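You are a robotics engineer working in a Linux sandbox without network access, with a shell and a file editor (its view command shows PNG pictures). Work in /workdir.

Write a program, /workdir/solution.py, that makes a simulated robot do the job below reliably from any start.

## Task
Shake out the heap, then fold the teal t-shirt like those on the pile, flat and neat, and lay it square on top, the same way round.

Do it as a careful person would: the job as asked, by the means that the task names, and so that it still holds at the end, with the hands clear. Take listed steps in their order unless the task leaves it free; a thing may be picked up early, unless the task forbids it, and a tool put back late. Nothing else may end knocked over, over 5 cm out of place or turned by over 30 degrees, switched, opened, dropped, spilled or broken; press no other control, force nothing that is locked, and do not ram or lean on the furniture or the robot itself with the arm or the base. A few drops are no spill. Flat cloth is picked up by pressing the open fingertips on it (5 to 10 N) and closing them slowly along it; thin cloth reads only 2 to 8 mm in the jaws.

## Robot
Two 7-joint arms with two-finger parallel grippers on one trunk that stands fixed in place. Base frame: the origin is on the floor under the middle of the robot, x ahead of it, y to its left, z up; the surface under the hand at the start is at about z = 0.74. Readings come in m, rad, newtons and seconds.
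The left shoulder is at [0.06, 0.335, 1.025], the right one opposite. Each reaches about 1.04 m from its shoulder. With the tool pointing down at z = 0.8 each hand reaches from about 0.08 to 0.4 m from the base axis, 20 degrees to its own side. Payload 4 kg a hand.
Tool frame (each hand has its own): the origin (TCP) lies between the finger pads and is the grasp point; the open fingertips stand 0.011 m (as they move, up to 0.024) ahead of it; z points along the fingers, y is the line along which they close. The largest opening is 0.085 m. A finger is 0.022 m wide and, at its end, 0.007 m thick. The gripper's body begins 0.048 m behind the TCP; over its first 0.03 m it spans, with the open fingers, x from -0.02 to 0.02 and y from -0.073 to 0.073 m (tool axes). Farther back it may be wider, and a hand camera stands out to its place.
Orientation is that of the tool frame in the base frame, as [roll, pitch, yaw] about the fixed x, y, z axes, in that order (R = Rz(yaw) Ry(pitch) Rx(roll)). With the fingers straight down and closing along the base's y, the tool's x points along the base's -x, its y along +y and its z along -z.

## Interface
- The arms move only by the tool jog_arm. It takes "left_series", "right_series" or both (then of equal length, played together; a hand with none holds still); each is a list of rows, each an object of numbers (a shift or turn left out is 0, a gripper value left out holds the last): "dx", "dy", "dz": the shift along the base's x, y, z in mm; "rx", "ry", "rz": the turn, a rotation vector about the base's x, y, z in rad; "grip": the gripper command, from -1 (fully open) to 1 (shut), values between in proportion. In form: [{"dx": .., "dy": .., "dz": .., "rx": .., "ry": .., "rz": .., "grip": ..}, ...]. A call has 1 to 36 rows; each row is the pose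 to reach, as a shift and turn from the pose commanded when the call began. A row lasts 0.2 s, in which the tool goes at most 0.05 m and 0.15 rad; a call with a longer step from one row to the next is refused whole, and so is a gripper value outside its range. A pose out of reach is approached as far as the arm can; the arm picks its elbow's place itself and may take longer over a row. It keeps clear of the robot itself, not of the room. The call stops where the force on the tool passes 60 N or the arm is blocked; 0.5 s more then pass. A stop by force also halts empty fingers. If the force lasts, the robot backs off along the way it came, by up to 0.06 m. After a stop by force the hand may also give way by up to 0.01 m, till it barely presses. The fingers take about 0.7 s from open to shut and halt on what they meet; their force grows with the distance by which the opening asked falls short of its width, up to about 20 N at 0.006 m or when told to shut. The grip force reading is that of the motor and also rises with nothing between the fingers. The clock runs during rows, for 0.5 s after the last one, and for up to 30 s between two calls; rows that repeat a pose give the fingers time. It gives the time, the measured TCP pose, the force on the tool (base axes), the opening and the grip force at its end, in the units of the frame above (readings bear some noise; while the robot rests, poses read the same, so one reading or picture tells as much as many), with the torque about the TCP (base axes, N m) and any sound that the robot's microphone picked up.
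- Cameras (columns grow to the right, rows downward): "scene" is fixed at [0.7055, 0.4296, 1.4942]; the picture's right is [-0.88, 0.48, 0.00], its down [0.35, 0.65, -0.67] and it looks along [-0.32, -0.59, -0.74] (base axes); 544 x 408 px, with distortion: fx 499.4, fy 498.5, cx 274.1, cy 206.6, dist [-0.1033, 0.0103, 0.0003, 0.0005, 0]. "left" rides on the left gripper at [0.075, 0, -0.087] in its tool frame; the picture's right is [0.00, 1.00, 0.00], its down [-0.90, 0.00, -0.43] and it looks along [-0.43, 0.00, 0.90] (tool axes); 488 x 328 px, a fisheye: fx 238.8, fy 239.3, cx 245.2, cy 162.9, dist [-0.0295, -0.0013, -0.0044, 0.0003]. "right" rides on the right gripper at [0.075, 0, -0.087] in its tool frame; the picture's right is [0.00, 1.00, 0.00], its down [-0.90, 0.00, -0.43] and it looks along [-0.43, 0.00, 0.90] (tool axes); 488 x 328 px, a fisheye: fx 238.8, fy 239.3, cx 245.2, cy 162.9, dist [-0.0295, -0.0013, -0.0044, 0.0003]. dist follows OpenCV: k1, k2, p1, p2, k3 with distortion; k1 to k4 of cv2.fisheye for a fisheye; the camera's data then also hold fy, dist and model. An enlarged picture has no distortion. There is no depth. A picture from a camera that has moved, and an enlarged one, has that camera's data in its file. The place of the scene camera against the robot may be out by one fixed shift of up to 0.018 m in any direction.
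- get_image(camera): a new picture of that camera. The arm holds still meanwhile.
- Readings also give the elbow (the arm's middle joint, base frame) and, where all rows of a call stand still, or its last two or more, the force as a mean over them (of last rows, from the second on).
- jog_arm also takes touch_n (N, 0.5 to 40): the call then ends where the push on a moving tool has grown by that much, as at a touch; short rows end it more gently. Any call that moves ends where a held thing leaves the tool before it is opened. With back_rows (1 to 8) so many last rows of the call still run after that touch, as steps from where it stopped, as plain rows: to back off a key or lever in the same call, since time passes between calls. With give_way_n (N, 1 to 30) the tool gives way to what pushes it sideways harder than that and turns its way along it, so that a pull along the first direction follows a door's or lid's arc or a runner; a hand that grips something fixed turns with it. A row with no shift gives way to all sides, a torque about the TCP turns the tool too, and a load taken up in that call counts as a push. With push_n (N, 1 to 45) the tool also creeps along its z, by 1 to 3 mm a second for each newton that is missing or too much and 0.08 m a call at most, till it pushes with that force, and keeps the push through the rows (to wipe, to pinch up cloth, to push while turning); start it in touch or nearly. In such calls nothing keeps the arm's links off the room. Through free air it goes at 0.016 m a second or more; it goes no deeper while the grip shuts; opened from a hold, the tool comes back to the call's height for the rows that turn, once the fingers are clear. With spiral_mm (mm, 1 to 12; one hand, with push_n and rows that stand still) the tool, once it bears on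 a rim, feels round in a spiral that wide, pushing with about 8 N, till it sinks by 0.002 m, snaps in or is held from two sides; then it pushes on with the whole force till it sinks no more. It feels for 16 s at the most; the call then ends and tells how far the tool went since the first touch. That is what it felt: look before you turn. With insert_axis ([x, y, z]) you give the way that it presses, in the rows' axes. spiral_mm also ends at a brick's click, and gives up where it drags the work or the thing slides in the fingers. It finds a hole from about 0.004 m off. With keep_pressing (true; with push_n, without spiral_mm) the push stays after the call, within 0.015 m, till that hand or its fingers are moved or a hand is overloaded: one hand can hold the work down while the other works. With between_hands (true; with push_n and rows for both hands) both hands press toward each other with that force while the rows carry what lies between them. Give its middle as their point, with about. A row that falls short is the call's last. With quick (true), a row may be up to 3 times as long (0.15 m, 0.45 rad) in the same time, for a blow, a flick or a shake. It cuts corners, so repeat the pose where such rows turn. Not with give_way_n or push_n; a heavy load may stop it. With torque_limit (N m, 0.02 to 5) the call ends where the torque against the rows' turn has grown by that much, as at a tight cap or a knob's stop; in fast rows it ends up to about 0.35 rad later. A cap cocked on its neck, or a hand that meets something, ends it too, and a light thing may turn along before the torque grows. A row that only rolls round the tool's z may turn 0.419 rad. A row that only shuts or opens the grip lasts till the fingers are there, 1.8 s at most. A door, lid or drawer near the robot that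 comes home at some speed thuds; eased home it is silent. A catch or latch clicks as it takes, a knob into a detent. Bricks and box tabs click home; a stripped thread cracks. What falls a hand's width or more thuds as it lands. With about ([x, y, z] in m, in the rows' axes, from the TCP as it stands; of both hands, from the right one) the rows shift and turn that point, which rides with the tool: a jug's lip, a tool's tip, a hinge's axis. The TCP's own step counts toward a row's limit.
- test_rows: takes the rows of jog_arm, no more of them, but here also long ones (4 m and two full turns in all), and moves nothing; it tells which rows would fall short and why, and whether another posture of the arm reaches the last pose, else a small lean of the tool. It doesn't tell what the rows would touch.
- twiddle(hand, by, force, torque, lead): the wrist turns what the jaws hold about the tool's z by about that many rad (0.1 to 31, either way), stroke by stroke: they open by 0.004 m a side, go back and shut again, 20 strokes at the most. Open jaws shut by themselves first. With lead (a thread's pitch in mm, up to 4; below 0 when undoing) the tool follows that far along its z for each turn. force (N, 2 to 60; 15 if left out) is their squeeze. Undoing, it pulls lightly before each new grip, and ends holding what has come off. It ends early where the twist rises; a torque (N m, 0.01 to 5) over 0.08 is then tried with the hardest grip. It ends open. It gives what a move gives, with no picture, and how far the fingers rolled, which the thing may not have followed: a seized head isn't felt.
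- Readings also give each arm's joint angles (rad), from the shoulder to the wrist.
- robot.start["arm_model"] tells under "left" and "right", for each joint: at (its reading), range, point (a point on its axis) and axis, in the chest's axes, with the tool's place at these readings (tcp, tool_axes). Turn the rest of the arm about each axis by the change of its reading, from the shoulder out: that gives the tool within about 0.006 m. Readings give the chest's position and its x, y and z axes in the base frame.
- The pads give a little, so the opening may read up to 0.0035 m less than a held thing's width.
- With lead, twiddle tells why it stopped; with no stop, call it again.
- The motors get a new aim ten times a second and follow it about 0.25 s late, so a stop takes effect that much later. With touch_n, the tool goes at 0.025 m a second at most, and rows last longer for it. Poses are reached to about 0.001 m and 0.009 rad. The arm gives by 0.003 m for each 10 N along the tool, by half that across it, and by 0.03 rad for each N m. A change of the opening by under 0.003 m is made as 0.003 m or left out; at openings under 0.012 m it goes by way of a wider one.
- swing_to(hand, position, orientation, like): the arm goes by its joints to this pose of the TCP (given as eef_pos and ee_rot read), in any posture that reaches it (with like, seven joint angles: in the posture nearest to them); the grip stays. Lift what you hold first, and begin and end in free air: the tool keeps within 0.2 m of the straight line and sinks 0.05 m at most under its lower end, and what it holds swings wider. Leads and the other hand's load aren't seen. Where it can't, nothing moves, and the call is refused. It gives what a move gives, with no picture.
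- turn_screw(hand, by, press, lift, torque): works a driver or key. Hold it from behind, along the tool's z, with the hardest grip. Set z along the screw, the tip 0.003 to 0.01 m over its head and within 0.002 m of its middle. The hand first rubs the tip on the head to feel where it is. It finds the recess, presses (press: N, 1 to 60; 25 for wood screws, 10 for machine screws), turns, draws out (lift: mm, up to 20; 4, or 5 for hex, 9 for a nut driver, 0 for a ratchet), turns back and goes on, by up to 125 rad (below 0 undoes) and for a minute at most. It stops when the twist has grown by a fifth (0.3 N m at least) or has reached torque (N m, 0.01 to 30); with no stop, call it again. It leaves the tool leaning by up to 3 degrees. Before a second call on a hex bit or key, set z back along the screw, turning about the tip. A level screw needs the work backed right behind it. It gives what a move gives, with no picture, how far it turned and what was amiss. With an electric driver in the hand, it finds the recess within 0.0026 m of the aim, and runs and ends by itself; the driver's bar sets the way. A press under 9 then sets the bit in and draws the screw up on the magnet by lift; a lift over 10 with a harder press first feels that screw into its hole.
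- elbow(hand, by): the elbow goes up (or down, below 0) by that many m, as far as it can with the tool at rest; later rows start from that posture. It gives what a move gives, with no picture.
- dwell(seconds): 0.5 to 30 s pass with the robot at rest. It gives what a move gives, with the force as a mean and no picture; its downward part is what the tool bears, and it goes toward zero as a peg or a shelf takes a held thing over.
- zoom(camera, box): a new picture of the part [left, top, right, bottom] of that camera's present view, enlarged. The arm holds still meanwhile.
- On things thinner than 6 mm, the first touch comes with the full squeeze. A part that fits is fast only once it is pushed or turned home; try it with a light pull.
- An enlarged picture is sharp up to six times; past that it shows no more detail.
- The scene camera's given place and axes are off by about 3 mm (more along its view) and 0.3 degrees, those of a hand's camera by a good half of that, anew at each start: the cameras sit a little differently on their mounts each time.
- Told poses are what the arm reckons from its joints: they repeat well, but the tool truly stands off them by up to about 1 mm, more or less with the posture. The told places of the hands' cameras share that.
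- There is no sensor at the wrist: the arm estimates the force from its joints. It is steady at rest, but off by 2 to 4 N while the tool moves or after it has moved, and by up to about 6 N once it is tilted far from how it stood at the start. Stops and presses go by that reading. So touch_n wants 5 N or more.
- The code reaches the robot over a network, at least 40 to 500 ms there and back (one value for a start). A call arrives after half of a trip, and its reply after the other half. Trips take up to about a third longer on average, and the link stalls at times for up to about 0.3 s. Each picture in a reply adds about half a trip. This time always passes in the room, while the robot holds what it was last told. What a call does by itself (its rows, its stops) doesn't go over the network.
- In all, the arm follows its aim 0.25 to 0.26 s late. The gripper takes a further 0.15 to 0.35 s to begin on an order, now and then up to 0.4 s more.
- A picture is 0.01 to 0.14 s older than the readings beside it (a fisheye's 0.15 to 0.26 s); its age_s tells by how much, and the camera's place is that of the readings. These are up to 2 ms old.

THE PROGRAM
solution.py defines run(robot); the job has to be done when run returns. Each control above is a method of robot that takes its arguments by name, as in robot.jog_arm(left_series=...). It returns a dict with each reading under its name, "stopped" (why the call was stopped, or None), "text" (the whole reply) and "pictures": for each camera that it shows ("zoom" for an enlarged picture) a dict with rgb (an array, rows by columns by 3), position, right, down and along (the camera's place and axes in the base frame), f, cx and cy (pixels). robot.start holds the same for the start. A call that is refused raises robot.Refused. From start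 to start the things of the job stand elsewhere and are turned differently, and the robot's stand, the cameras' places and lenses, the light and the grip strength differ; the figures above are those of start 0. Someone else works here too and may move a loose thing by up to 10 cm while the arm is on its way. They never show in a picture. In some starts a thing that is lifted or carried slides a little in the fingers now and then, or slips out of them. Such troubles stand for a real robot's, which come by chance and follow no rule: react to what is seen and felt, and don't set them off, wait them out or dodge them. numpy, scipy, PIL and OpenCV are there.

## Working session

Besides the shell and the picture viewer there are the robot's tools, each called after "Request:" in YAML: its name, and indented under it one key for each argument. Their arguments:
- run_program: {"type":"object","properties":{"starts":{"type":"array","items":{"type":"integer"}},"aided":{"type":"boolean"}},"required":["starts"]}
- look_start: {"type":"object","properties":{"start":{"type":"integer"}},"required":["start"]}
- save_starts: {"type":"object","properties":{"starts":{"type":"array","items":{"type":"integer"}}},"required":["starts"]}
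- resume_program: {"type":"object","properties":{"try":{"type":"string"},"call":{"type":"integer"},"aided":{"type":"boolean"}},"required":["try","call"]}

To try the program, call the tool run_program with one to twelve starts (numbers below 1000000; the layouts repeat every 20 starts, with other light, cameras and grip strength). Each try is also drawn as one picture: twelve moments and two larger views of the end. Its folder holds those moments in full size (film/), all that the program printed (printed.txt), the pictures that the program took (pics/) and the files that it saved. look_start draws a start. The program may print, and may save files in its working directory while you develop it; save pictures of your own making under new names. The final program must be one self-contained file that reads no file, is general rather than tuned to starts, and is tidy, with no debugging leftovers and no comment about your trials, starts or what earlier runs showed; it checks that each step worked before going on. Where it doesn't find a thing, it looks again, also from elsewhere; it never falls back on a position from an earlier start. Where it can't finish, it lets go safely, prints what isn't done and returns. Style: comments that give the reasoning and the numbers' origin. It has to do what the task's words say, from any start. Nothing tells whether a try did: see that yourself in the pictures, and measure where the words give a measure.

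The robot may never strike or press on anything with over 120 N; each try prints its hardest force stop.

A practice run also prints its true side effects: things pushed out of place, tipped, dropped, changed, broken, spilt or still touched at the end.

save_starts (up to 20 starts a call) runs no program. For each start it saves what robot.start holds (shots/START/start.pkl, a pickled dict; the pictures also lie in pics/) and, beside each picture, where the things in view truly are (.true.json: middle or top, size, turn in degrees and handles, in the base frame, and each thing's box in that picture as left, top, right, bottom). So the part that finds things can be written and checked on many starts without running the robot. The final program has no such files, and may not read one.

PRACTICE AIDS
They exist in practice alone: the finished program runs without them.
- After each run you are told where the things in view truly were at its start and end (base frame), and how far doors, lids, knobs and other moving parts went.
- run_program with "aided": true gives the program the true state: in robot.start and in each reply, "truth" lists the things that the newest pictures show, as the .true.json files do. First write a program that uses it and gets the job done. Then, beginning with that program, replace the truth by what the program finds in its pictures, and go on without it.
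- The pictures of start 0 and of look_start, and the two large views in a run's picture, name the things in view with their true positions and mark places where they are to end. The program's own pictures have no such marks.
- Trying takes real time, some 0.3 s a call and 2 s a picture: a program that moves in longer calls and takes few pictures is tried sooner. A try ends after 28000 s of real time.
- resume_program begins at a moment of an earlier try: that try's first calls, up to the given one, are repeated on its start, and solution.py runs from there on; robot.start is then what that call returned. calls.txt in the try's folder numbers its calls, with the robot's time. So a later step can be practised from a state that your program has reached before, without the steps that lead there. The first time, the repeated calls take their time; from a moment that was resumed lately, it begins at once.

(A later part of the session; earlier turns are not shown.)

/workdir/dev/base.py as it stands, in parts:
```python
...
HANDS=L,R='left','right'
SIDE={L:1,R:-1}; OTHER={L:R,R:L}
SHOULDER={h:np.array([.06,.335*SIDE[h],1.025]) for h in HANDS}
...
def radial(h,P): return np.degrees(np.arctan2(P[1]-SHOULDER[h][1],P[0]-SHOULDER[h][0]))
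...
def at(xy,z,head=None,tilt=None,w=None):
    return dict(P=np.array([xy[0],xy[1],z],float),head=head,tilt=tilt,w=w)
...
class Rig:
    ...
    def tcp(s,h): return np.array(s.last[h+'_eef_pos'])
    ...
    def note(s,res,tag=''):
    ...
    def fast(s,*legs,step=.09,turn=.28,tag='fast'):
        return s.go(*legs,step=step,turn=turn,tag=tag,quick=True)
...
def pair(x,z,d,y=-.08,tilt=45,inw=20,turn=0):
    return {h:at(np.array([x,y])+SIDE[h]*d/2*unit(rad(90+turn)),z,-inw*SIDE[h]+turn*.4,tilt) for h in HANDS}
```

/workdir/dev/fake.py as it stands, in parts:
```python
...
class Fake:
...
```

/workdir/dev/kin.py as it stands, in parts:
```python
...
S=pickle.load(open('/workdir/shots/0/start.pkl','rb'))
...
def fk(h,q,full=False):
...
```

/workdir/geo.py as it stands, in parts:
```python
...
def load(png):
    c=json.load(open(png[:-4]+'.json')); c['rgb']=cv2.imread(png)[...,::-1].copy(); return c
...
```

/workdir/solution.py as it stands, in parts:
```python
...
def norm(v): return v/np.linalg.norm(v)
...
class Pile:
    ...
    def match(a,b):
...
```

View /workdir/runs/007_start18/film.png

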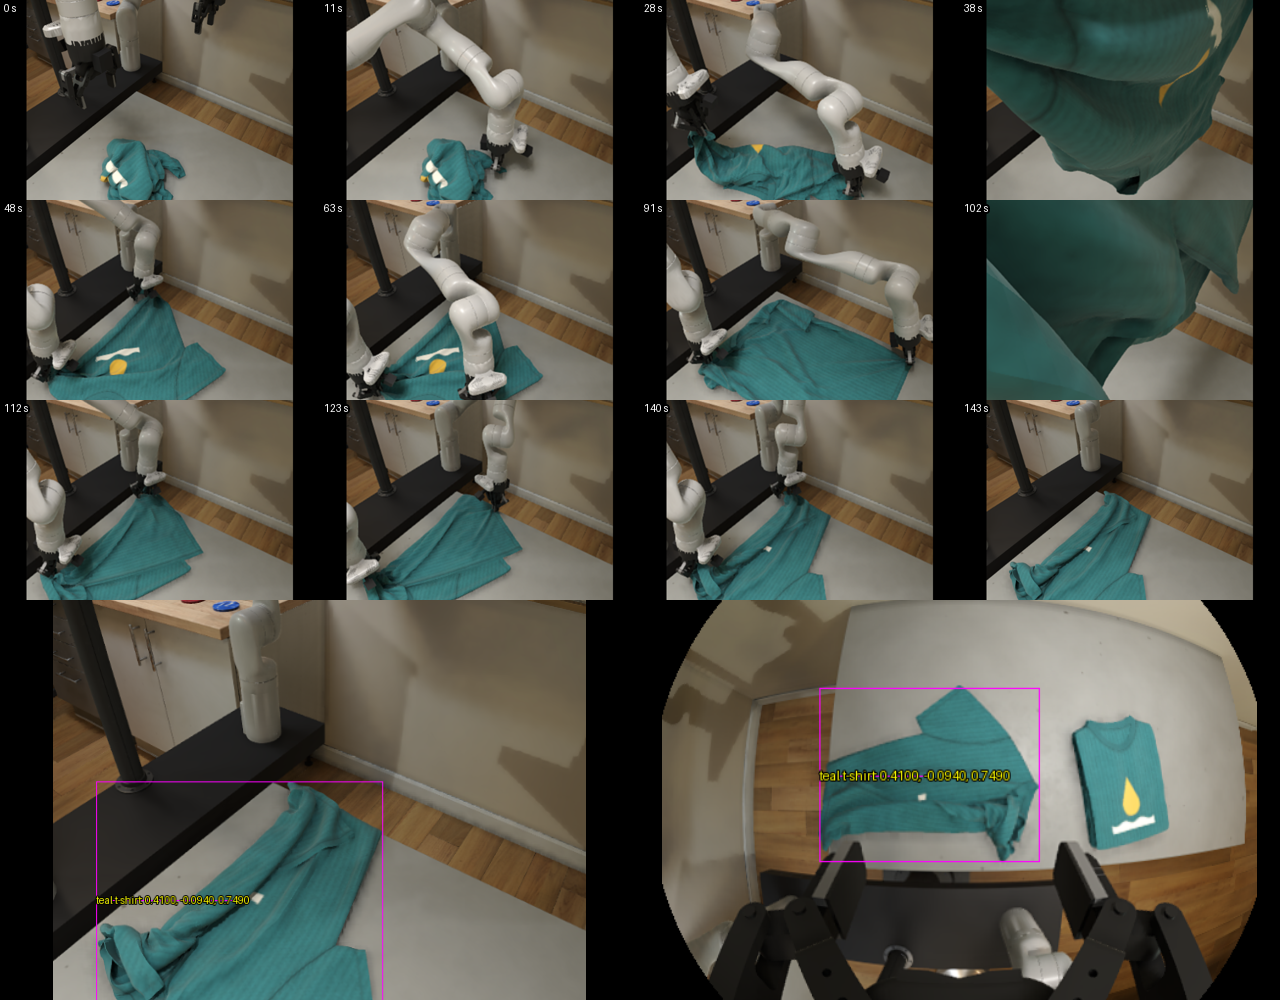

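```bash
cd /workdir && python3 -c "
import pickle,numpy as np
s=pickle.load(open('shots/0/start.pkl','rb'))
for h in('left','right'):
    m=s['arm_model'][h]
    print(h,m.keys() if hasattr(m,'keys') else type(m))
    for j in m['joints']: print(j)
"; cat dev/kin.py; cat dev/fake.py; cat dev/sheet.py; ls runs/007_start18; head -30 runs/007_start0/calls.txt | cut -c1-200
```

```text
left dict_keys(['at', 'range', 'point', 'axis', 'slides', 'tcp', 'tool_axes'])
import numpy as np, pickle
from scipy.spatial.transform import Rotation as Rot
S=pickle.load(open('/workdir/shots/0/start.pkl','rb'))
def tool(head,tilt,roll=0.):
    return Rot.from_euler('z',head)*Rot.from_euler('y',-tilt)*Rot.from_matrix(np.diag([1.,-1,-1]))*Rot.from_euler('z',roll)
def fk(h,q,full=False):
    m=S['arm_model'][h]; R=np.eye(3); t=np.zeros(3); ax=[];pt=[]
    for i in range(7):
        a=np.array(m['axis'][i]);a/=np.linalg.norm(a); p=np.array(m['point'][i])
        ax.append(R@a); pt.append(R@p+t+[0,0,1.025])
        Q=Rot.from_rotvec(a*(q[i]-m['at'][i])).as_matrix()
        t=R@(p-Q@p)+t; R=R@Q
    P=R@m['tcp']+t+[0,0,1.025]; T=R@np.array(m['tool_axes']).T
    return (P,T,np.array(ax),np.array(pt)) if full else (P,T)
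def track(h,q,P,R,it=50):
    q=np.array(q,float); lim=np.array(S['arm_model'][h]['range'])
    for _ in range(it):
        p,T,ax,pt=fk(h,q,True)
        e=np.r_[P-p,0.3*(R*Rot.from_matrix(T).inv()).as_rotvec()]
        if np.linalg.norm(e)<3e-4: break
        J=np.vstack([np.cross(ax,p-pt).T,0.3*ax.T])
        Ji=J.T@np.linalg.inv(J@J.T+1e-4*np.eye(6))
        dq=Ji@e
        if _<8:
            ge=np.r_[np.cross(ax[:3],pt[3]-pt[:3])[:,2],0,0,0,0]; dq=dq+(np.eye(7)-Ji@J)@ge*.5
        q=np.clip(q+dq*min(1,.2/(abs(dq).max()+1e-9)),lim[:,0],lim[:,1])
    return q,np.linalg.norm(e)
"""Kinematics-only stand-in: catches code errors and unreachable rows before a real run."""
import sys,pickle,numpy as np,json
sys.path.insert(0,'/workdir/dev')
from kin import *
class Fake:
    class Refused(Exception): pass
    def __init__(s,start=0):
        s.start=pickle.load(open(f'/workdir/shots/{start}/start.pkl','rb')); s.start['truth']=json.load(open(f'/workdir/shots/{start}/pics/000_right.true.json'))['things']
        s.st=dict(s.start); s.q={h:np.array(s.st[h+'_joint angles']) for h in('left','right')}
    def out(s):
        for h in s.q:
            P,T=fk(h,s.q[h]); s.st[h+'_eef_pos']=P.tolist(); s.st[h+'_ee_rot']=Rot.from_matrix(T).as_euler('xyz').tolist(); s.st[h+'_joint angles']=s.q[h].tolist()
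        s.st['text']=''; return dict(s.st)
    def jog_arm(s,left_series=None,right_series=None,quick=False,**kw):
        for h,rows in(('left',left_series),('right',right_series)):
            if not rows: continue
            assert len(rows)<=36
            P,T=fk(h,s.q[h]); T=Rot.from_matrix(T); pp,pr=P,T; k=3 if quick else 1; worst=0;qm=0
            for i,r in enumerate(rows):
                p=P+np.array([r.get(a,0) for a in('dx','dy','dz')])/1e3; Q=Rot.from_rotvec([r.get(a,0) for a in('rx','ry','rz')])*T
                assert np.linalg.norm(p-pp)<=.05*k and (Q*pr.inv()).magnitude()<=.15*k,(h,i,np.linalg.norm(p-pp),(Q*pr.inv()).magnitude())
                assert -1<=r.get('grip',0)<=1
                pp,pr=p,Q; s.q[h],e=track(h,s.q[h],p,Q)
                if e>.003: print('   SHORT',h,i,p.round(3),round(e,3),s.q[h].round(2))
        s.st['clock']+=.6+.2*len(left_series or right_series)
        return s.out()
    def get_image(s,camera):
        o=s.out(); return o
    def zoom(s,**k): return s.out()
import sys,cv2,numpy as np,glob
def sheet(files,cols=4,w=488,h=340,out='/workdir/pics/t.png'):
    ims=[]
    for f in files:
        m=cv2.imread(f) if isinstance(f,str) else f[1][...,::-1].copy(); name=f if isinstance(f,str) else f[0]
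        k=min(w/m.shape[1],h/m.shape[0]); m=cv2.resize(m,None,fx=k,fy=k,interpolation=cv2.INTER_AREA)[:h,:w]
        m=cv2.copyMakeBorder(m,0,h-m.shape[0],0,w-m.shape[1],0)
        cv2.putText(m,name.replace('runs/','').replace('pics/','').replace('.png','').replace('start','s')[-40:],(3,13),0,.45,(0,0,255),1); ims.append(m)
    while len(ims)%cols: ims.append(ims[0]*0)
    cv2.imwrite(out,np.vstack([np.hstack(ims[i:i+cols]) for i in range(0,len(ims),cols)]))
if __name__=='__main__':
    sheet(sys.argv[4:],*map(int,sys.argv[1:4]))
calls.txt
film
film.png
look003.png
look006.png
look013.png
look020.png
look027.png
look034.png
pic002.npz
pic003.npz
pic006.npz
pic012.npz
pic013.npz
pic019.npz
pic020.npz
pic026.npz
pic027.npz
pic033.npz
pic034.npz
pics
printed.txt
solution.py
truth002.json
truth003.json
truth006.json
truth012.json
truth013.json
truth019.json
truth020.json
truth026.json
truth027.json
truth033.json
truth034.json
1 4.3 s jog_arm
2 4.4 s get_image
3 4.5 s get_image
4 11.7 s jog_arm
5 21.9 s jog_arm
6 22.0 s get_image
7 27.8 s jog_arm
8 35.2 s jog_arm
9 35.3 s get_image
10 42.3 s jog_arm
11 45.5 s jog_arm
12 50.9 s jog_arm
13 54.7 s jog_arm
14 55.6 s jog_arm
15 55.7 s get_image
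16 55.8 s get_image
17 56.0 s zoom
18 57.9 s jog_arm
19 59.5 s jog_arm
20 60.4 s jog_arm
21 62.3 s jog_arm
22 63.1 s jog_arm
23 63.2 s get_image
24 63.4 s get_image
25 63.5 s zoom
26 67.3 s jog_arm
27 68.1 s jog_arm
28 69.9 s jog_arm
29 79.5 s jog_arm
30 82.0 s jog_armTraceback (most recent call last):
  File "<string>", line 7, in <module>
    for j in m['joints']: print(j)
             ~^^^^^^^^^^
KeyError: 'joints'
```

```bash
cd /workdir && python3 dev/sheet.py 4 390 300 runs/007_start18/look*.png runs/007_start10/look*.png && ls runs/007_start18/look*.png runs/007_start10/look*.png
```

```text
runs/007_start10/look003.png
runs/007_start10/look006.png
runs/007_start10/look013.png
runs/007_start10/look020.png
runs/007_start10/look027.png
runs/007_start10/look034.png
runs/007_start18/look003.png
runs/007_start18/look006.png
runs/007_start18/look013.png
runs/007_start18/look020.png
runs/007_start18/look027.png
runs/007_start18/look034.png
```

View /workdir/pics/t.png

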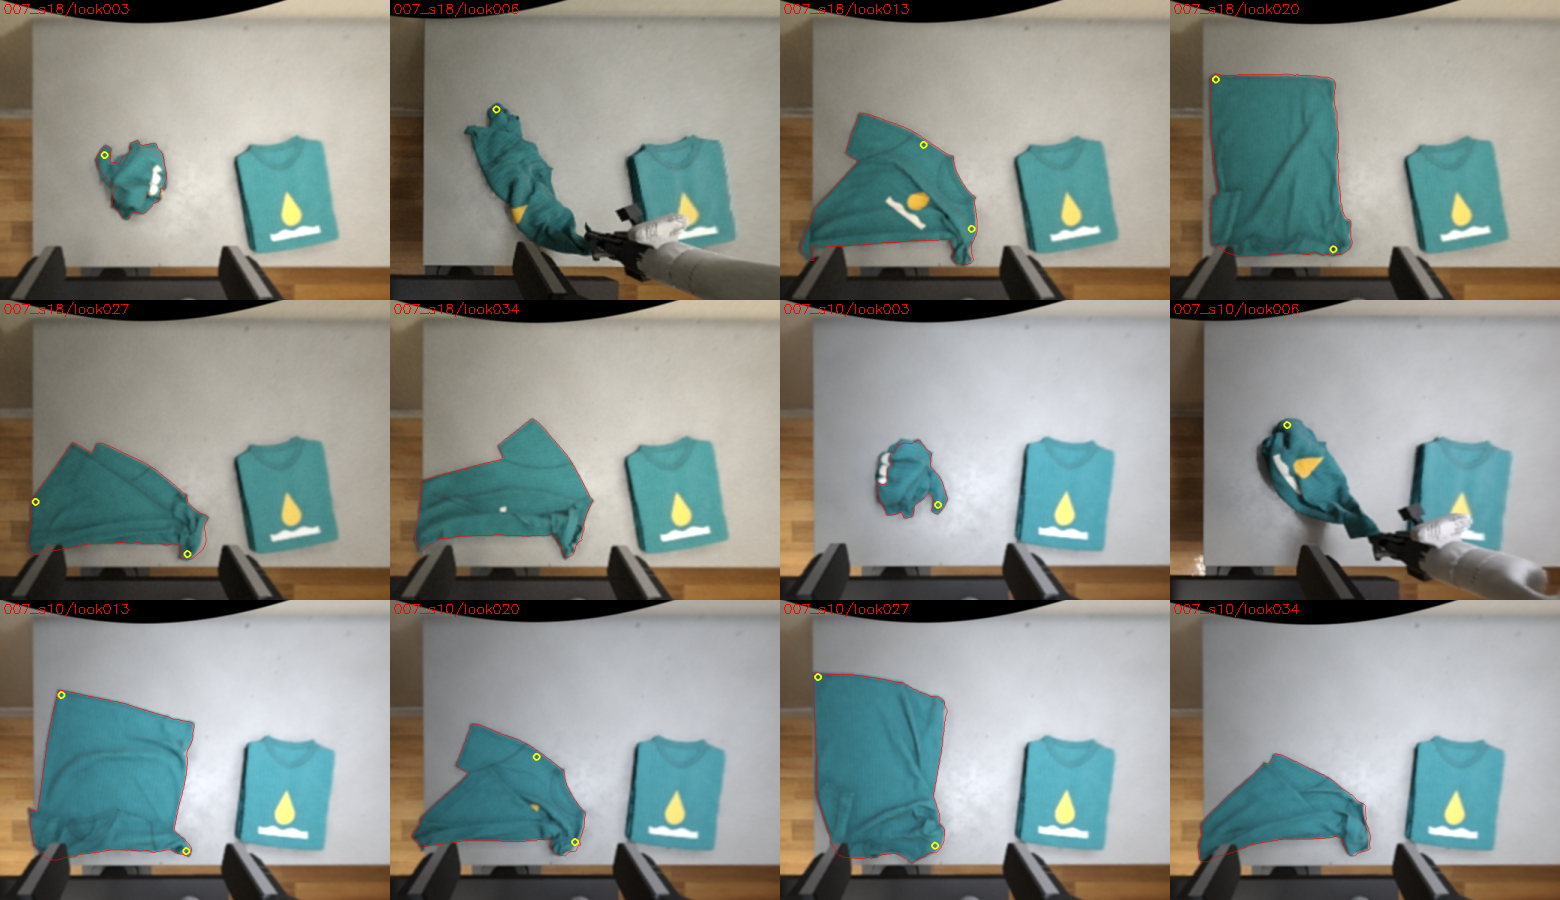

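```bash
cd /workdir && python3 -c "
import pickle,numpy as np
for n in (0,1,2,7,10,18):
  s=pickle.load(open(f'shots/{n}/start.pkl','rb'))
  for h in('left','right'):
    m=s['arm_model'][h]
    if n in(0,18): print(n,h,np.round(m['range'],2).tolist())
    print(n,h,np.round(s[h+'_joint angles'],2))
s=pickle.load(open(f'shots/0/start.pkl','rb'))
for h in('left','right'):
    m=s['arm_model'][h]
    print(np.round(m['axis'],2).tolist(),np.round(m['point'],3).tolist())
"; python3 dev/sheet.py 4 390 300 runs/007_start{0,1,2,7,12}/look00[69].png runs/007_start{0,12}/look03*.png; ls runs/007_start{0,12}/look03*.png
```

```text
0 left [[-3.05, 3.05], [-2.2, 2.2], [-3.05, 3.05], [0.03, 2.53], [-3.05, 3.05], [-2.04, 2.04], [-3.05, 3.05]]
0 left [ 0.05  0.18 -0.37  1.44  0.06  1.54  2.72]
0 right [[-3.05, 3.05], [-2.2, 2.2], [-3.05, 3.05], [0.03, 2.53], [-3.05, 3.05], [-2.04, 2.04], [-3.05, 3.05]]
0 right [ 0.02  0.38 -0.69  1.45  0.24  1.4   2.43]
1 left [-0.38  0.41 -0.82  1.51  0.3   1.35  2.68]
1 right [ 0.06  0.34 -0.62  1.33  0.2   1.53  2.48]
2 left [-0.54  0.69 -1.29  1.42  0.66  1.51  2.42]
2 right [-0.2   0.28 -0.81  1.39  0.2   1.56  2.55]
7 left [-0.52  0.33 -1.17  1.53  0.3   1.49  2.48]
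7 right [-0.39  0.32 -1.05  1.49  0.28  1.49  2.48]
10 left [-0.19  0.28 -0.8   1.38  0.2   1.57  2.55]
10 right [-0.01  0.25 -0.57  1.37  0.14  1.56  2.6 ]
18 left [[-3.05, 3.05], [-2.2, 2.2], [-3.05, 3.05], [0.03, 2.53], [-3.05, 3.05], [-2.04, 2.04], [-3.05, 3.05]]
18 left [-0.61  0.5  -1.25  1.4   0.47  1.58  2.55]
18 right [[-3.05, 3.05], [-2.2, 2.2], [-3.05, 3.05], [0.03, 2.53], [-3.05, 3.05], [-2.04, 2.04], [-3.05, 3.05]]
18 right [-0.18  0.3  -0.8   1.5   0.22  1.43  2.52]
[[0.0, 0.0, -1.0], [0.05, 1.0, 0.0], [0.17, -0.01, 0.98], [0.41, 0.91, -0.06], [0.91, -0.41, -0.03], [0.41, 0.91, 0.0], [-0.0, 0.0, -1.0]] [[0.06, 0.33, -0.128], [0.06, 0.335, 0.0], [0.097, 0.34, 0.207], [0.131, 0.332, 0.415], [0.319, 0.241, 0.409], [0.415, 0.198, 0.406], [0.415, 0.197, 0.238]]
[[0.0, 0.0, 1.0], [-0.02, 1.0, 0.0], [-0.37, -0.01, -0.93], [-0.61, 0.76, 0.24], [-0.74, -0.65, 0.17], [-0.66, 0.75, -0.0], [-0.0, 0.0, 1.0]] [[0.06, -0.33, -0.128], [0.06, -0.335, 0.0], [0.138, -0.34, 0.195], [0.213, -0.334, 0.392], [0.364, -0.195, 0.358], [0.442, -0.126, 0.34], [0.442, -0.126, 0.172]]
runs/007_start0/look030.png
runs/007_start0/look037.png
runs/007_start12/look030.png
runs/007_start12/look037.png
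```

View /workdir/pics/t.png

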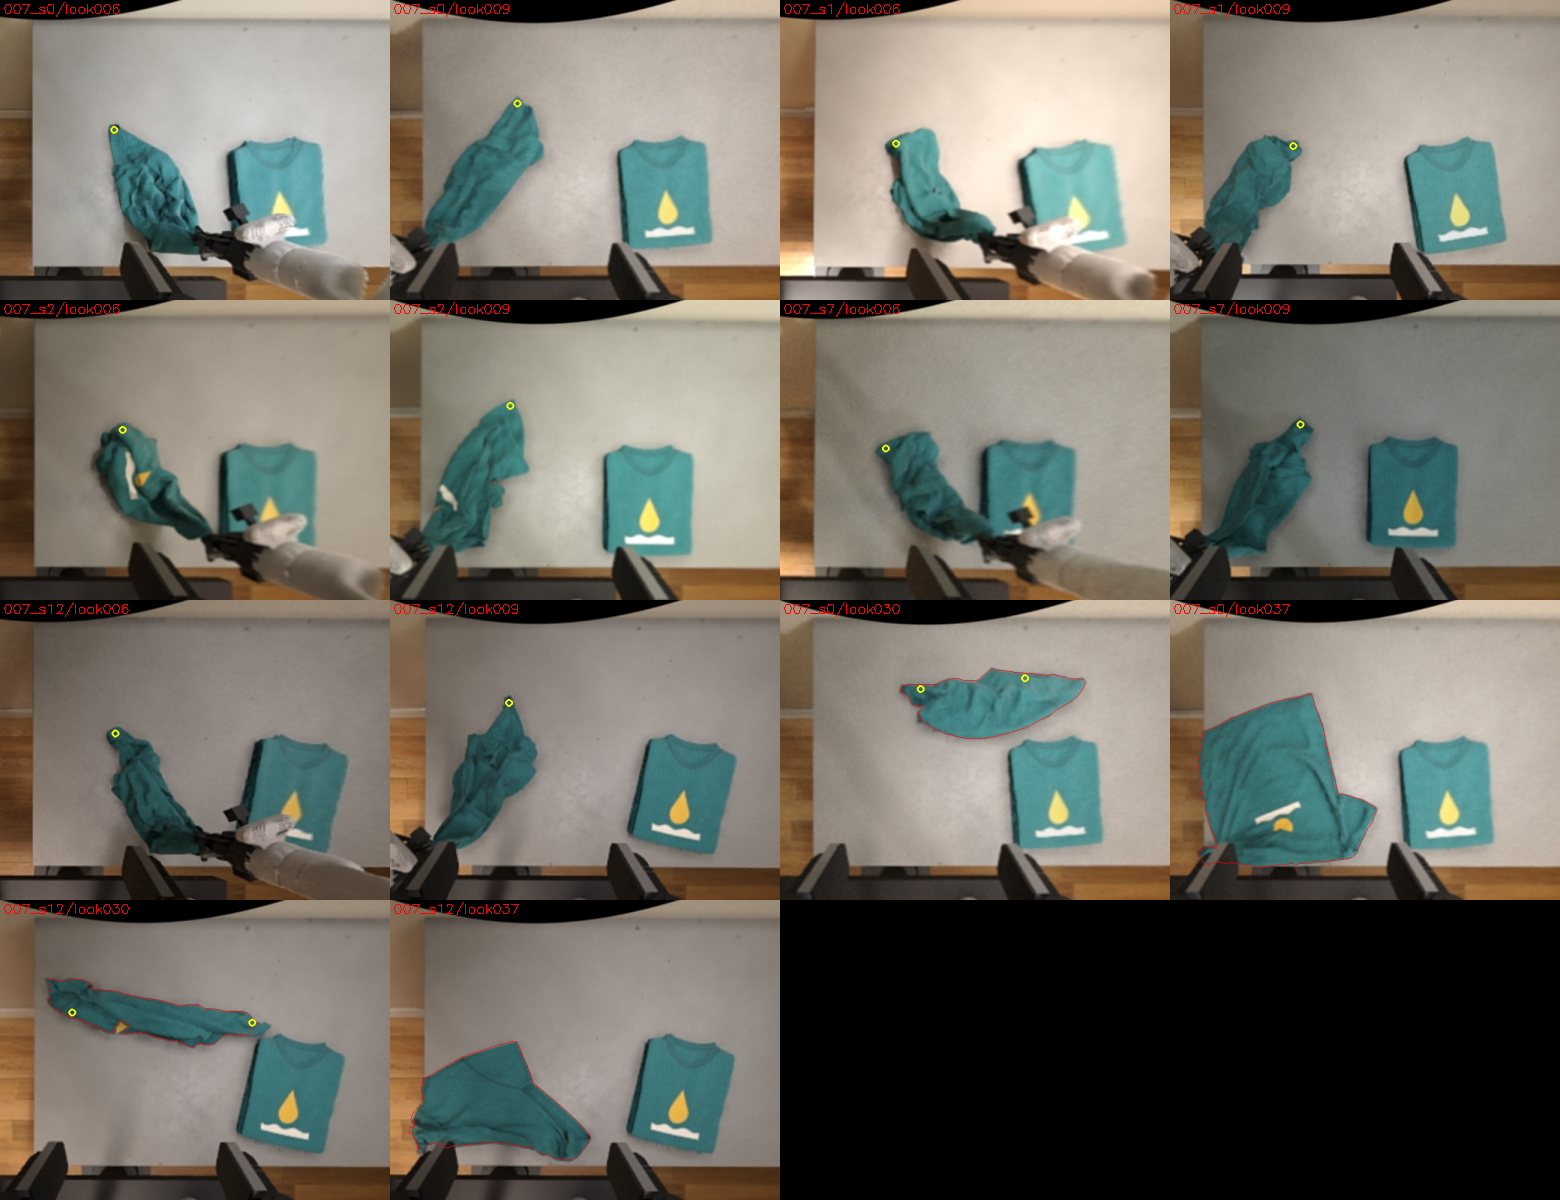

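```bash
cd /workdir && cat > dev/e6.py <<'EOF'
VIEW={L:at([.36,.14],1.35,0,27,.085),R:at([.36,-.18],1.35,0,27,.085)}
PARK={h:at([.4,.42*SIDE[h]-.05],1.2,-20*SIDE[h],30,.085) for h in HANDS}
def run(robot):
    g=Rig(robot)
    def f(tag,*legs):
        for l in legs:
            import io,contextlib
            with contextlib.redirect_stdout(io.StringIO()): r=g.fast(l)
            print(tag,*[str(np.round(g.last[h+'_joint angles'],1).tolist()).replace(' ','')+str(np.round((np.array(g.last[h+'_elbow'])-SHOULDER[h])*100).astype(int).tolist()).replace(' ','') for h in HANDS],'SHORT'*('reach' in r['text']))
    def streak(h):
        o=OTHER[h]; far,near={R:([.76,-.02],[.33,-.24]),L:([.72,-.15],[.3,.08])}[h]; far=np.array(far); hd=radial(h,far)
        f('streak'+h[0],{h:at(far-[.08,0],1.2,hd,45),o:PARK[o]},{h:at(far,1.53,hd,85)},{h:at(near,.96,radial(h,near),10)},{o:VIEW[o]})
    f('view',VIEW); f('pin',{R:at([.58,-.23],.95,-38,0)}); streak(R)
    f('pin',{L:at([.66,-.0],.95,20,10)}); streak(L); f('pin',{R:at([.75,-.13],.95,-4,5)})
    f('lift',pair(.62,1.15,.45,tilt=35),pair(.72,1.44,.45,tilt=70),pair(.72,1.44,.66,tilt=70))
    for by in(-.1,-.1):
        try:
            r=g.note(robot.elbow(hand=R,by=by),'elbow'); print(np.round(r['right_joint angles'],1),r['right_elbow'])
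        except robot.Refused as e: print(e)
    f('after',pair(.8,1.44,.5,tilt=70),pair(.4,.96,.45,tilt=10),VIEW,pair(.5,.96,.45,tilt=10),VIEW)
    try:
        r=g.note(robot.swing_to(hand=R,position=list(g.tcp(R)),orientation=g.last['right_ee_rot'],like=[-.7,.3,-1.,1.2,0,1.5,0]),'swing'); print(np.round(r['right_joint angles'],1),r['right_elbow'])
    except robot.Refused as e: print(e)
EOF
cat dev/base.py dev/e6.py > solution.py
```

```text
(no output)
```

Request:
run_program:
  starts: [0]

```text
start 0: the program ran to its end; ended at 54 s after 23 calls; force stops 0; side effects: none; picture: runs/008_start0/film.png
truly, at the start (base frame, m): teal t-shirt middle [0.494, -0.145, 0.793], its own corners (two of the hem, then the upper outer ends) [[0.574, -0.175, 0.742], [0.546, -0.16, 0.742], [0.591, -0.064, 0.751], [0.571, -0.097, 0.748]], the middle of its top edge [0.465, -0.153, 0.836], 11% lying open
truly, at the end (base frame, m): teal t-shirt middle [0.494, -0.145, 0.793], its own corners (two of the hem, then the upper outer ends) [[0.574, -0.175, 0.742], [0.546, -0.16, 0.742], [0.591, -0.064, 0.751], [0.571, -0.097, 0.748]], the middle of its top edge [0.465, -0.153, 0.836], 11% lying open
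view [0.4,0.0,-0.5,0.9,0.4,1.9,-0.7][0,0,42] [-0.7,-0.2,-1.0,0.9,-0.0,1.9,-0.3][-6,5,41] 
pin [0.4,0.0,-0.5,0.9,0.4,1.9,-0.7][0,0,42] [-0.3,0.8,-1.0,1.3,0.6,1.4,-1.3][28,-9,30] 
streakr [0.4,-0.3,0.5,1.7,-0.1,1.3,0.5][-12,5,40] [-0.1,0.6,-1.2,1.1,1.0,1.1,-0.6][23,-3,35] 
streakr [0.4,-0.3,0.5,1.7,-0.1,1.3,0.5][-12,5,40] [-0.0,0.6,-1.3,0.7,1.2,0.8,-0.4][22,-1,36] 
streakr [0.4,-0.3,0.5,1.7,-0.1,1.3,0.5][-12,5,40] [-1.2,0.5,-1.9,2.2,0.6,1.0,-0.7][6,-17,38] 
streakr [0.4,0.0,-0.5,0.9,0.4,1.9,-0.7][0,0,42] [-1.2,0.5,-1.9,2.2,0.6,1.0,-0.7][6,-17,38] 
pin [0.5,0.9,-0.3,0.7,0.4,1.5,-1.0][30,-15,25] [-1.2,0.5,-1.9,2.2,0.6,1.0,-0.7][6,-17,38] 
streakl [0.5,0.6,-0.6,0.9,0.5,1.0,-0.3][20,-10,36] [-1.6,0.9,-2.4,1.5,0.8,1.7,-0.1][-3,-32,27] 
streakl [0.4,0.5,-0.6,0.6,0.6,0.5,-0.2][20,-9,36] [-1.6,0.9,-2.4,1.5,0.8,1.7,-0.1][-3,-32,27] 
streakl [-0.1,0.1,-0.9,2.0,0.1,0.9,-0.1][3,1,42] [-1.6,0.9,-2.4,1.5,0.8,1.7,-0.1][-3,-32,27] 
streakl [-0.1,0.1,-0.9,2.0,0.1,0.9,-0.1][4,1,42] [-1.6,0.1,-2.4,0.9,0.4,1.9,-0.6][-2,-2,42] 
pin [-0.1,0.1,-0.9,2.0,0.1,0.9,-0.1][4,1,42] [-2.7,-1.0,-2.4,0.6,-0.6,1.5,-0.1][31,18,22] 
lift [-0.2,0.3,-0.7,1.4,0.3,0.9,-0.2][10,2,41] [-2.7,-0.2,-2.4,1.4,-0.6,1.1,0.8][8,6,41] 
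lift [-0.3,0.3,-0.7,1.0,0.2,0.7,-0.0][10,3,41] [-2.9,-0.3,-2.3,1.0,-1.1,1.1,0.9][11,5,41] 
lift [-0.7,0.3,-0.9,1.0,-0.1,0.8,0.3][8,7,41] [-3.1,-0.5,-1.7,0.8,-1.7,1.6,0.9][21,3,36] 
16 elbow t=37/27  l[720,249,1440,-20,70] w85.1 F[3,0,3] r[720,-410,1439,20,70] w85.1 F[-4,0,1]
     ['right hand SHORT: row 1']
[-3.1 -0.6 -1.4  0.8 -2.1  1.7  0.9] [0.3149, -0.2979, 1.3579]
17 elbow t=38/27  l[720,249,1440,-20,70] w85.1 F[3,0,3] r[720,-410,1440,20,70] w85.1 F[-4,0,1]
     ['right hand SHORT: row 1']
[-3.1 -0.6 -1.4  0.8 -2.1  1.7  0.9] [0.3149, -0.2979, 1.3579]
after [-0.1,0.5,-0.7,0.6,0.3,0.9,0.1][19,3,37] [-3.0,-0.7,-1.4,0.6,-2.1,1.5,0.7][28,5,31] 
after [-0.1,0.2,-0.7,1.9,0.2,0.9,-0.4][8,1,41] [-2.3,-1.2,-0.9,2.1,-1.1,2.0,1.8][25,30,16] 
after [-0.1,0.0,-1.0,0.9,0.4,1.9,-0.7][1,0,42] [-1.4,-0.5,-0.8,0.9,-0.7,2.1,0.2][-3,20,37] 
after [-0.1,0.4,-0.8,1.7,0.4,1.0,-0.4][17,3,38] [-2.3,-0.6,-1.8,1.8,-0.7,1.2,1.0][14,19,35] 
after [-0.1,0.0,-1.0,0.9,0.4,1.9,-0.7][0,0,42] [-1.4,-0.5,-0.8,0.9,-0.6,2.0,0.1][-5,19,38] 
23 swing t=54/37  l[360,140,1350,0,28] w85.1 F[0,0,2] r[360,-180,1350,0,27] w85.1 F[-2,0,0]
[-0.5 -0.1 -1.   0.9  0.1  1.9 -0.4] [0.009, -0.3119, 1.4418]
```

```bash
cd /workdir && cat > dev/fitik.py <<'EOF'
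import sys,re,io,contextlib; sys.path.insert(0,'/workdir/dev')
import kin,fake,numpy as np
from kin import *
log=[l for l in open('/workdir/runs/008_start0/printed.txt') if re.match(r'(view|pin|streak.|lift) \[',l)]
Q=np.array([[eval(x) for x in re.findall(r'\[[^\]]*\]',l)][0::2] for l in log])
src=open('/workdir/runs/008_start0/solution.py').read()
def mk(w,k,mode):
    def track(h,q,P,R,it=50):
        q=np.array(q,float); lim=np.array(S['arm_model'][h]['range']); W=np.diag(w); q0=np.array(S[h+'_joint angles'])
        for _ in range(it):
            p,T,ax,pt=fk(h,q,True)
            e=np.r_[P-p,0.3*(R*Rot.from_matrix(T).inv()).as_rotvec()]
            if np.linalg.norm(e)<3e-4: break
            J=np.vstack([np.cross(ax,p-pt).T,0.3*ax.T]); Ji=W@J.T@np.linalg.inv(J@J.T*0+J@W@J.T+1e-4*np.eye(6)); dq=Ji@e
            if _==0:
                g={'rest':q0-q,'mid':lim.mean(1)-q,'up':np.r_[np.cross(ax[:3],pt[3]-pt[:3])[:,2],0,0,0,0]}[mode]; dq=dq+(np.eye(7)-Ji@J)@g*k
            q=np.clip(q+dq*min(1,.1/(abs(dq).max()+1e-9)),lim[:,0],lim[:,1])
        return q,np.linalg.norm(e)
    return track
for w,k,mode in [([1]*7,0,'rest')]+[([1]*7,k,m) for m in('rest','mid','up') for k in(.03,.1,.3)]:
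    fake.track=mk(np.array(w,float),k,mode); ns={}; exec(src,ns); b=io.StringIO()
    with contextlib.redirect_stdout(b):
        try: ns['run'](fake.Fake())
        except AttributeError: pass
    l2=[l for l in b.getvalue().split('\n') if re.match(r'(view|pin|streak.|lift) \[',l)]
    Q2=np.array([[eval(x) for x in re.findall(r'\[[^\]]*\]',l)][0::2] for l in l2])
    print(w,k,mode,abs(Q-Q2).mean((0,2)).round(2),Q2[:,1,0].tolist())
print(Q[:,1,0].tolist())
EOF
mkdir -p /tmp/w; cd /tmp/w; python3 /workdir/dev/fitik.py
```

```text
[1, 1, 1, 1, 1, 1, 1] 0 rest [0.09 0.43] [-0.1, -0.1, 0.0, 0.1, -0.7, -0.7, -0.7, -0.8, -0.8, -0.8, -1.0, -2.6, -2.5, -2.8, -3.1]
[1, 1, 1, 1, 1, 1, 1] 0.03 rest [0.05 0.46] [-0.1, -0.1, 0.1, 0.1, -0.4, -0.4, -0.4, -0.6, -0.6, -0.6, -0.8, -2.6, -2.5, -2.7, -3.1]
[1, 1, 1, 1, 1, 1, 1] 0.1 rest [0.12 0.7 ] [-0.1, -0.0, 0.2, 0.2, -0.2, -0.2, -0.2, -0.5, -0.5, -0.5, -0.5, 0.2, -0.8, -0.8, -0.9]
[1, 1, 1, 1, 1, 1, 1] 0.3 rest [0.18 0.51] [-0.2, 0.0, 0.3, 0.3, -0.3, -0.3, -0.3, -0.6, -0.6, -0.6, -0.8, -2.6, -2.4, -2.7, -3.1]
[1, 1, 1, 1, 1, 1, 1] 0.03 mid [0.05 0.69] [-0.1, -0.1, 0.1, 0.2, -0.3, -0.3, -0.3, -0.4, -0.4, -0.4, -0.4, 0.1, -0.9, -0.9, -1.0]
[1, 1, 1, 1, 1, 1, 1] 0.1 mid [0.11 0.75] [-0.0, 0.0, 0.2, 0.3, 0.1, 0.1, 0.1, -0.1, -0.1, -0.1, -0.0, 0.2, -0.5, -0.5, -0.7]
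[1, 1, 1, 1, 1, 1, 1] 0.3 mid [0.13 0.79] [0.1, 0.1, 0.4, 0.3, 0.2, 0.2, 0.2, 0.0, 0.0, 0.0, 0.1, 0.3, -0.3, -0.3, -0.6]
[1, 1, 1, 1, 1, 1, 1] 0.03 up [0.09 0.43] [-0.1, -0.1, 0.0, 0.1, -0.7, -0.7, -0.7, -0.8, -0.8, -0.8, -1.0, -2.6, -2.5, -2.8, -3.1]
[1, 1, 1, 1, 1, 1, 1] 0.1 up [0.08 0.43] [-0.1, -0.1, 0.0, 0.1, -0.7, -0.7, -0.7, -0.8, -0.8, -0.8, -1.0, -2.6, -2.5, -2.8, -3.1]
[1, 1, 1, 1, 1, 1, 1] 0.3 up [0.08 0.43] [-0.1, -0.1, 0.0, 0.1, -0.6, -0.6, -0.6, -0.7, -0.7, -0.7, -0.9, -2.6, -2.5, -2.8, -3.1]
[-0.7, -0.3, -0.1, -0.0, -1.2, -1.2, -1.2, -1.6, -1.6, -1.6, -1.6, -2.7, -2.7, -2.9, -3.1]
```

```bash
cd /workdir && ls runs/006_start0/pics/*.png runs/005_start0/pics/*.png | tr '\n' ' '; python3 dev/sheet.py 4 400 300 $(ls runs/005_start0/pics/*.png | tail -5) $(ls runs/006_start0/pics/*.png | tail -11)
```

```text
runs/005_start0/pics/031_scene.png runs/005_start0/pics/035_scene.png runs/005_start0/pics/036_left.png runs/005_start0/pics/037_right.png runs/005_start0/pics/040_scene.png runs/005_start0/pics/042_left.png runs/005_start0/pics/043_scene.png runs/005_start0/pics/051_scene.png runs/005_start0/pics/052_left.png runs/005_start0/pics/056_scene.png runs/005_start0/pics/059_left.png runs/005_start0/pics/060_right.png runs/005_start0/pics/061_scene.png runs/006_start0/pics/064_scene.png runs/006_start0/pics/072_scene.png runs/006_start0/pics/073_left.png runs/006_start0/pics/077_left.png runs/006_start0/pics/078_right.png runs/006_start0/pics/079_scene.png runs/006_start0/pics/086_scene.png runs/006_start0/pics/091_left.png runs/006_start0/pics/092_right.png runs/006_start0/pics/093_scene.png 
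```

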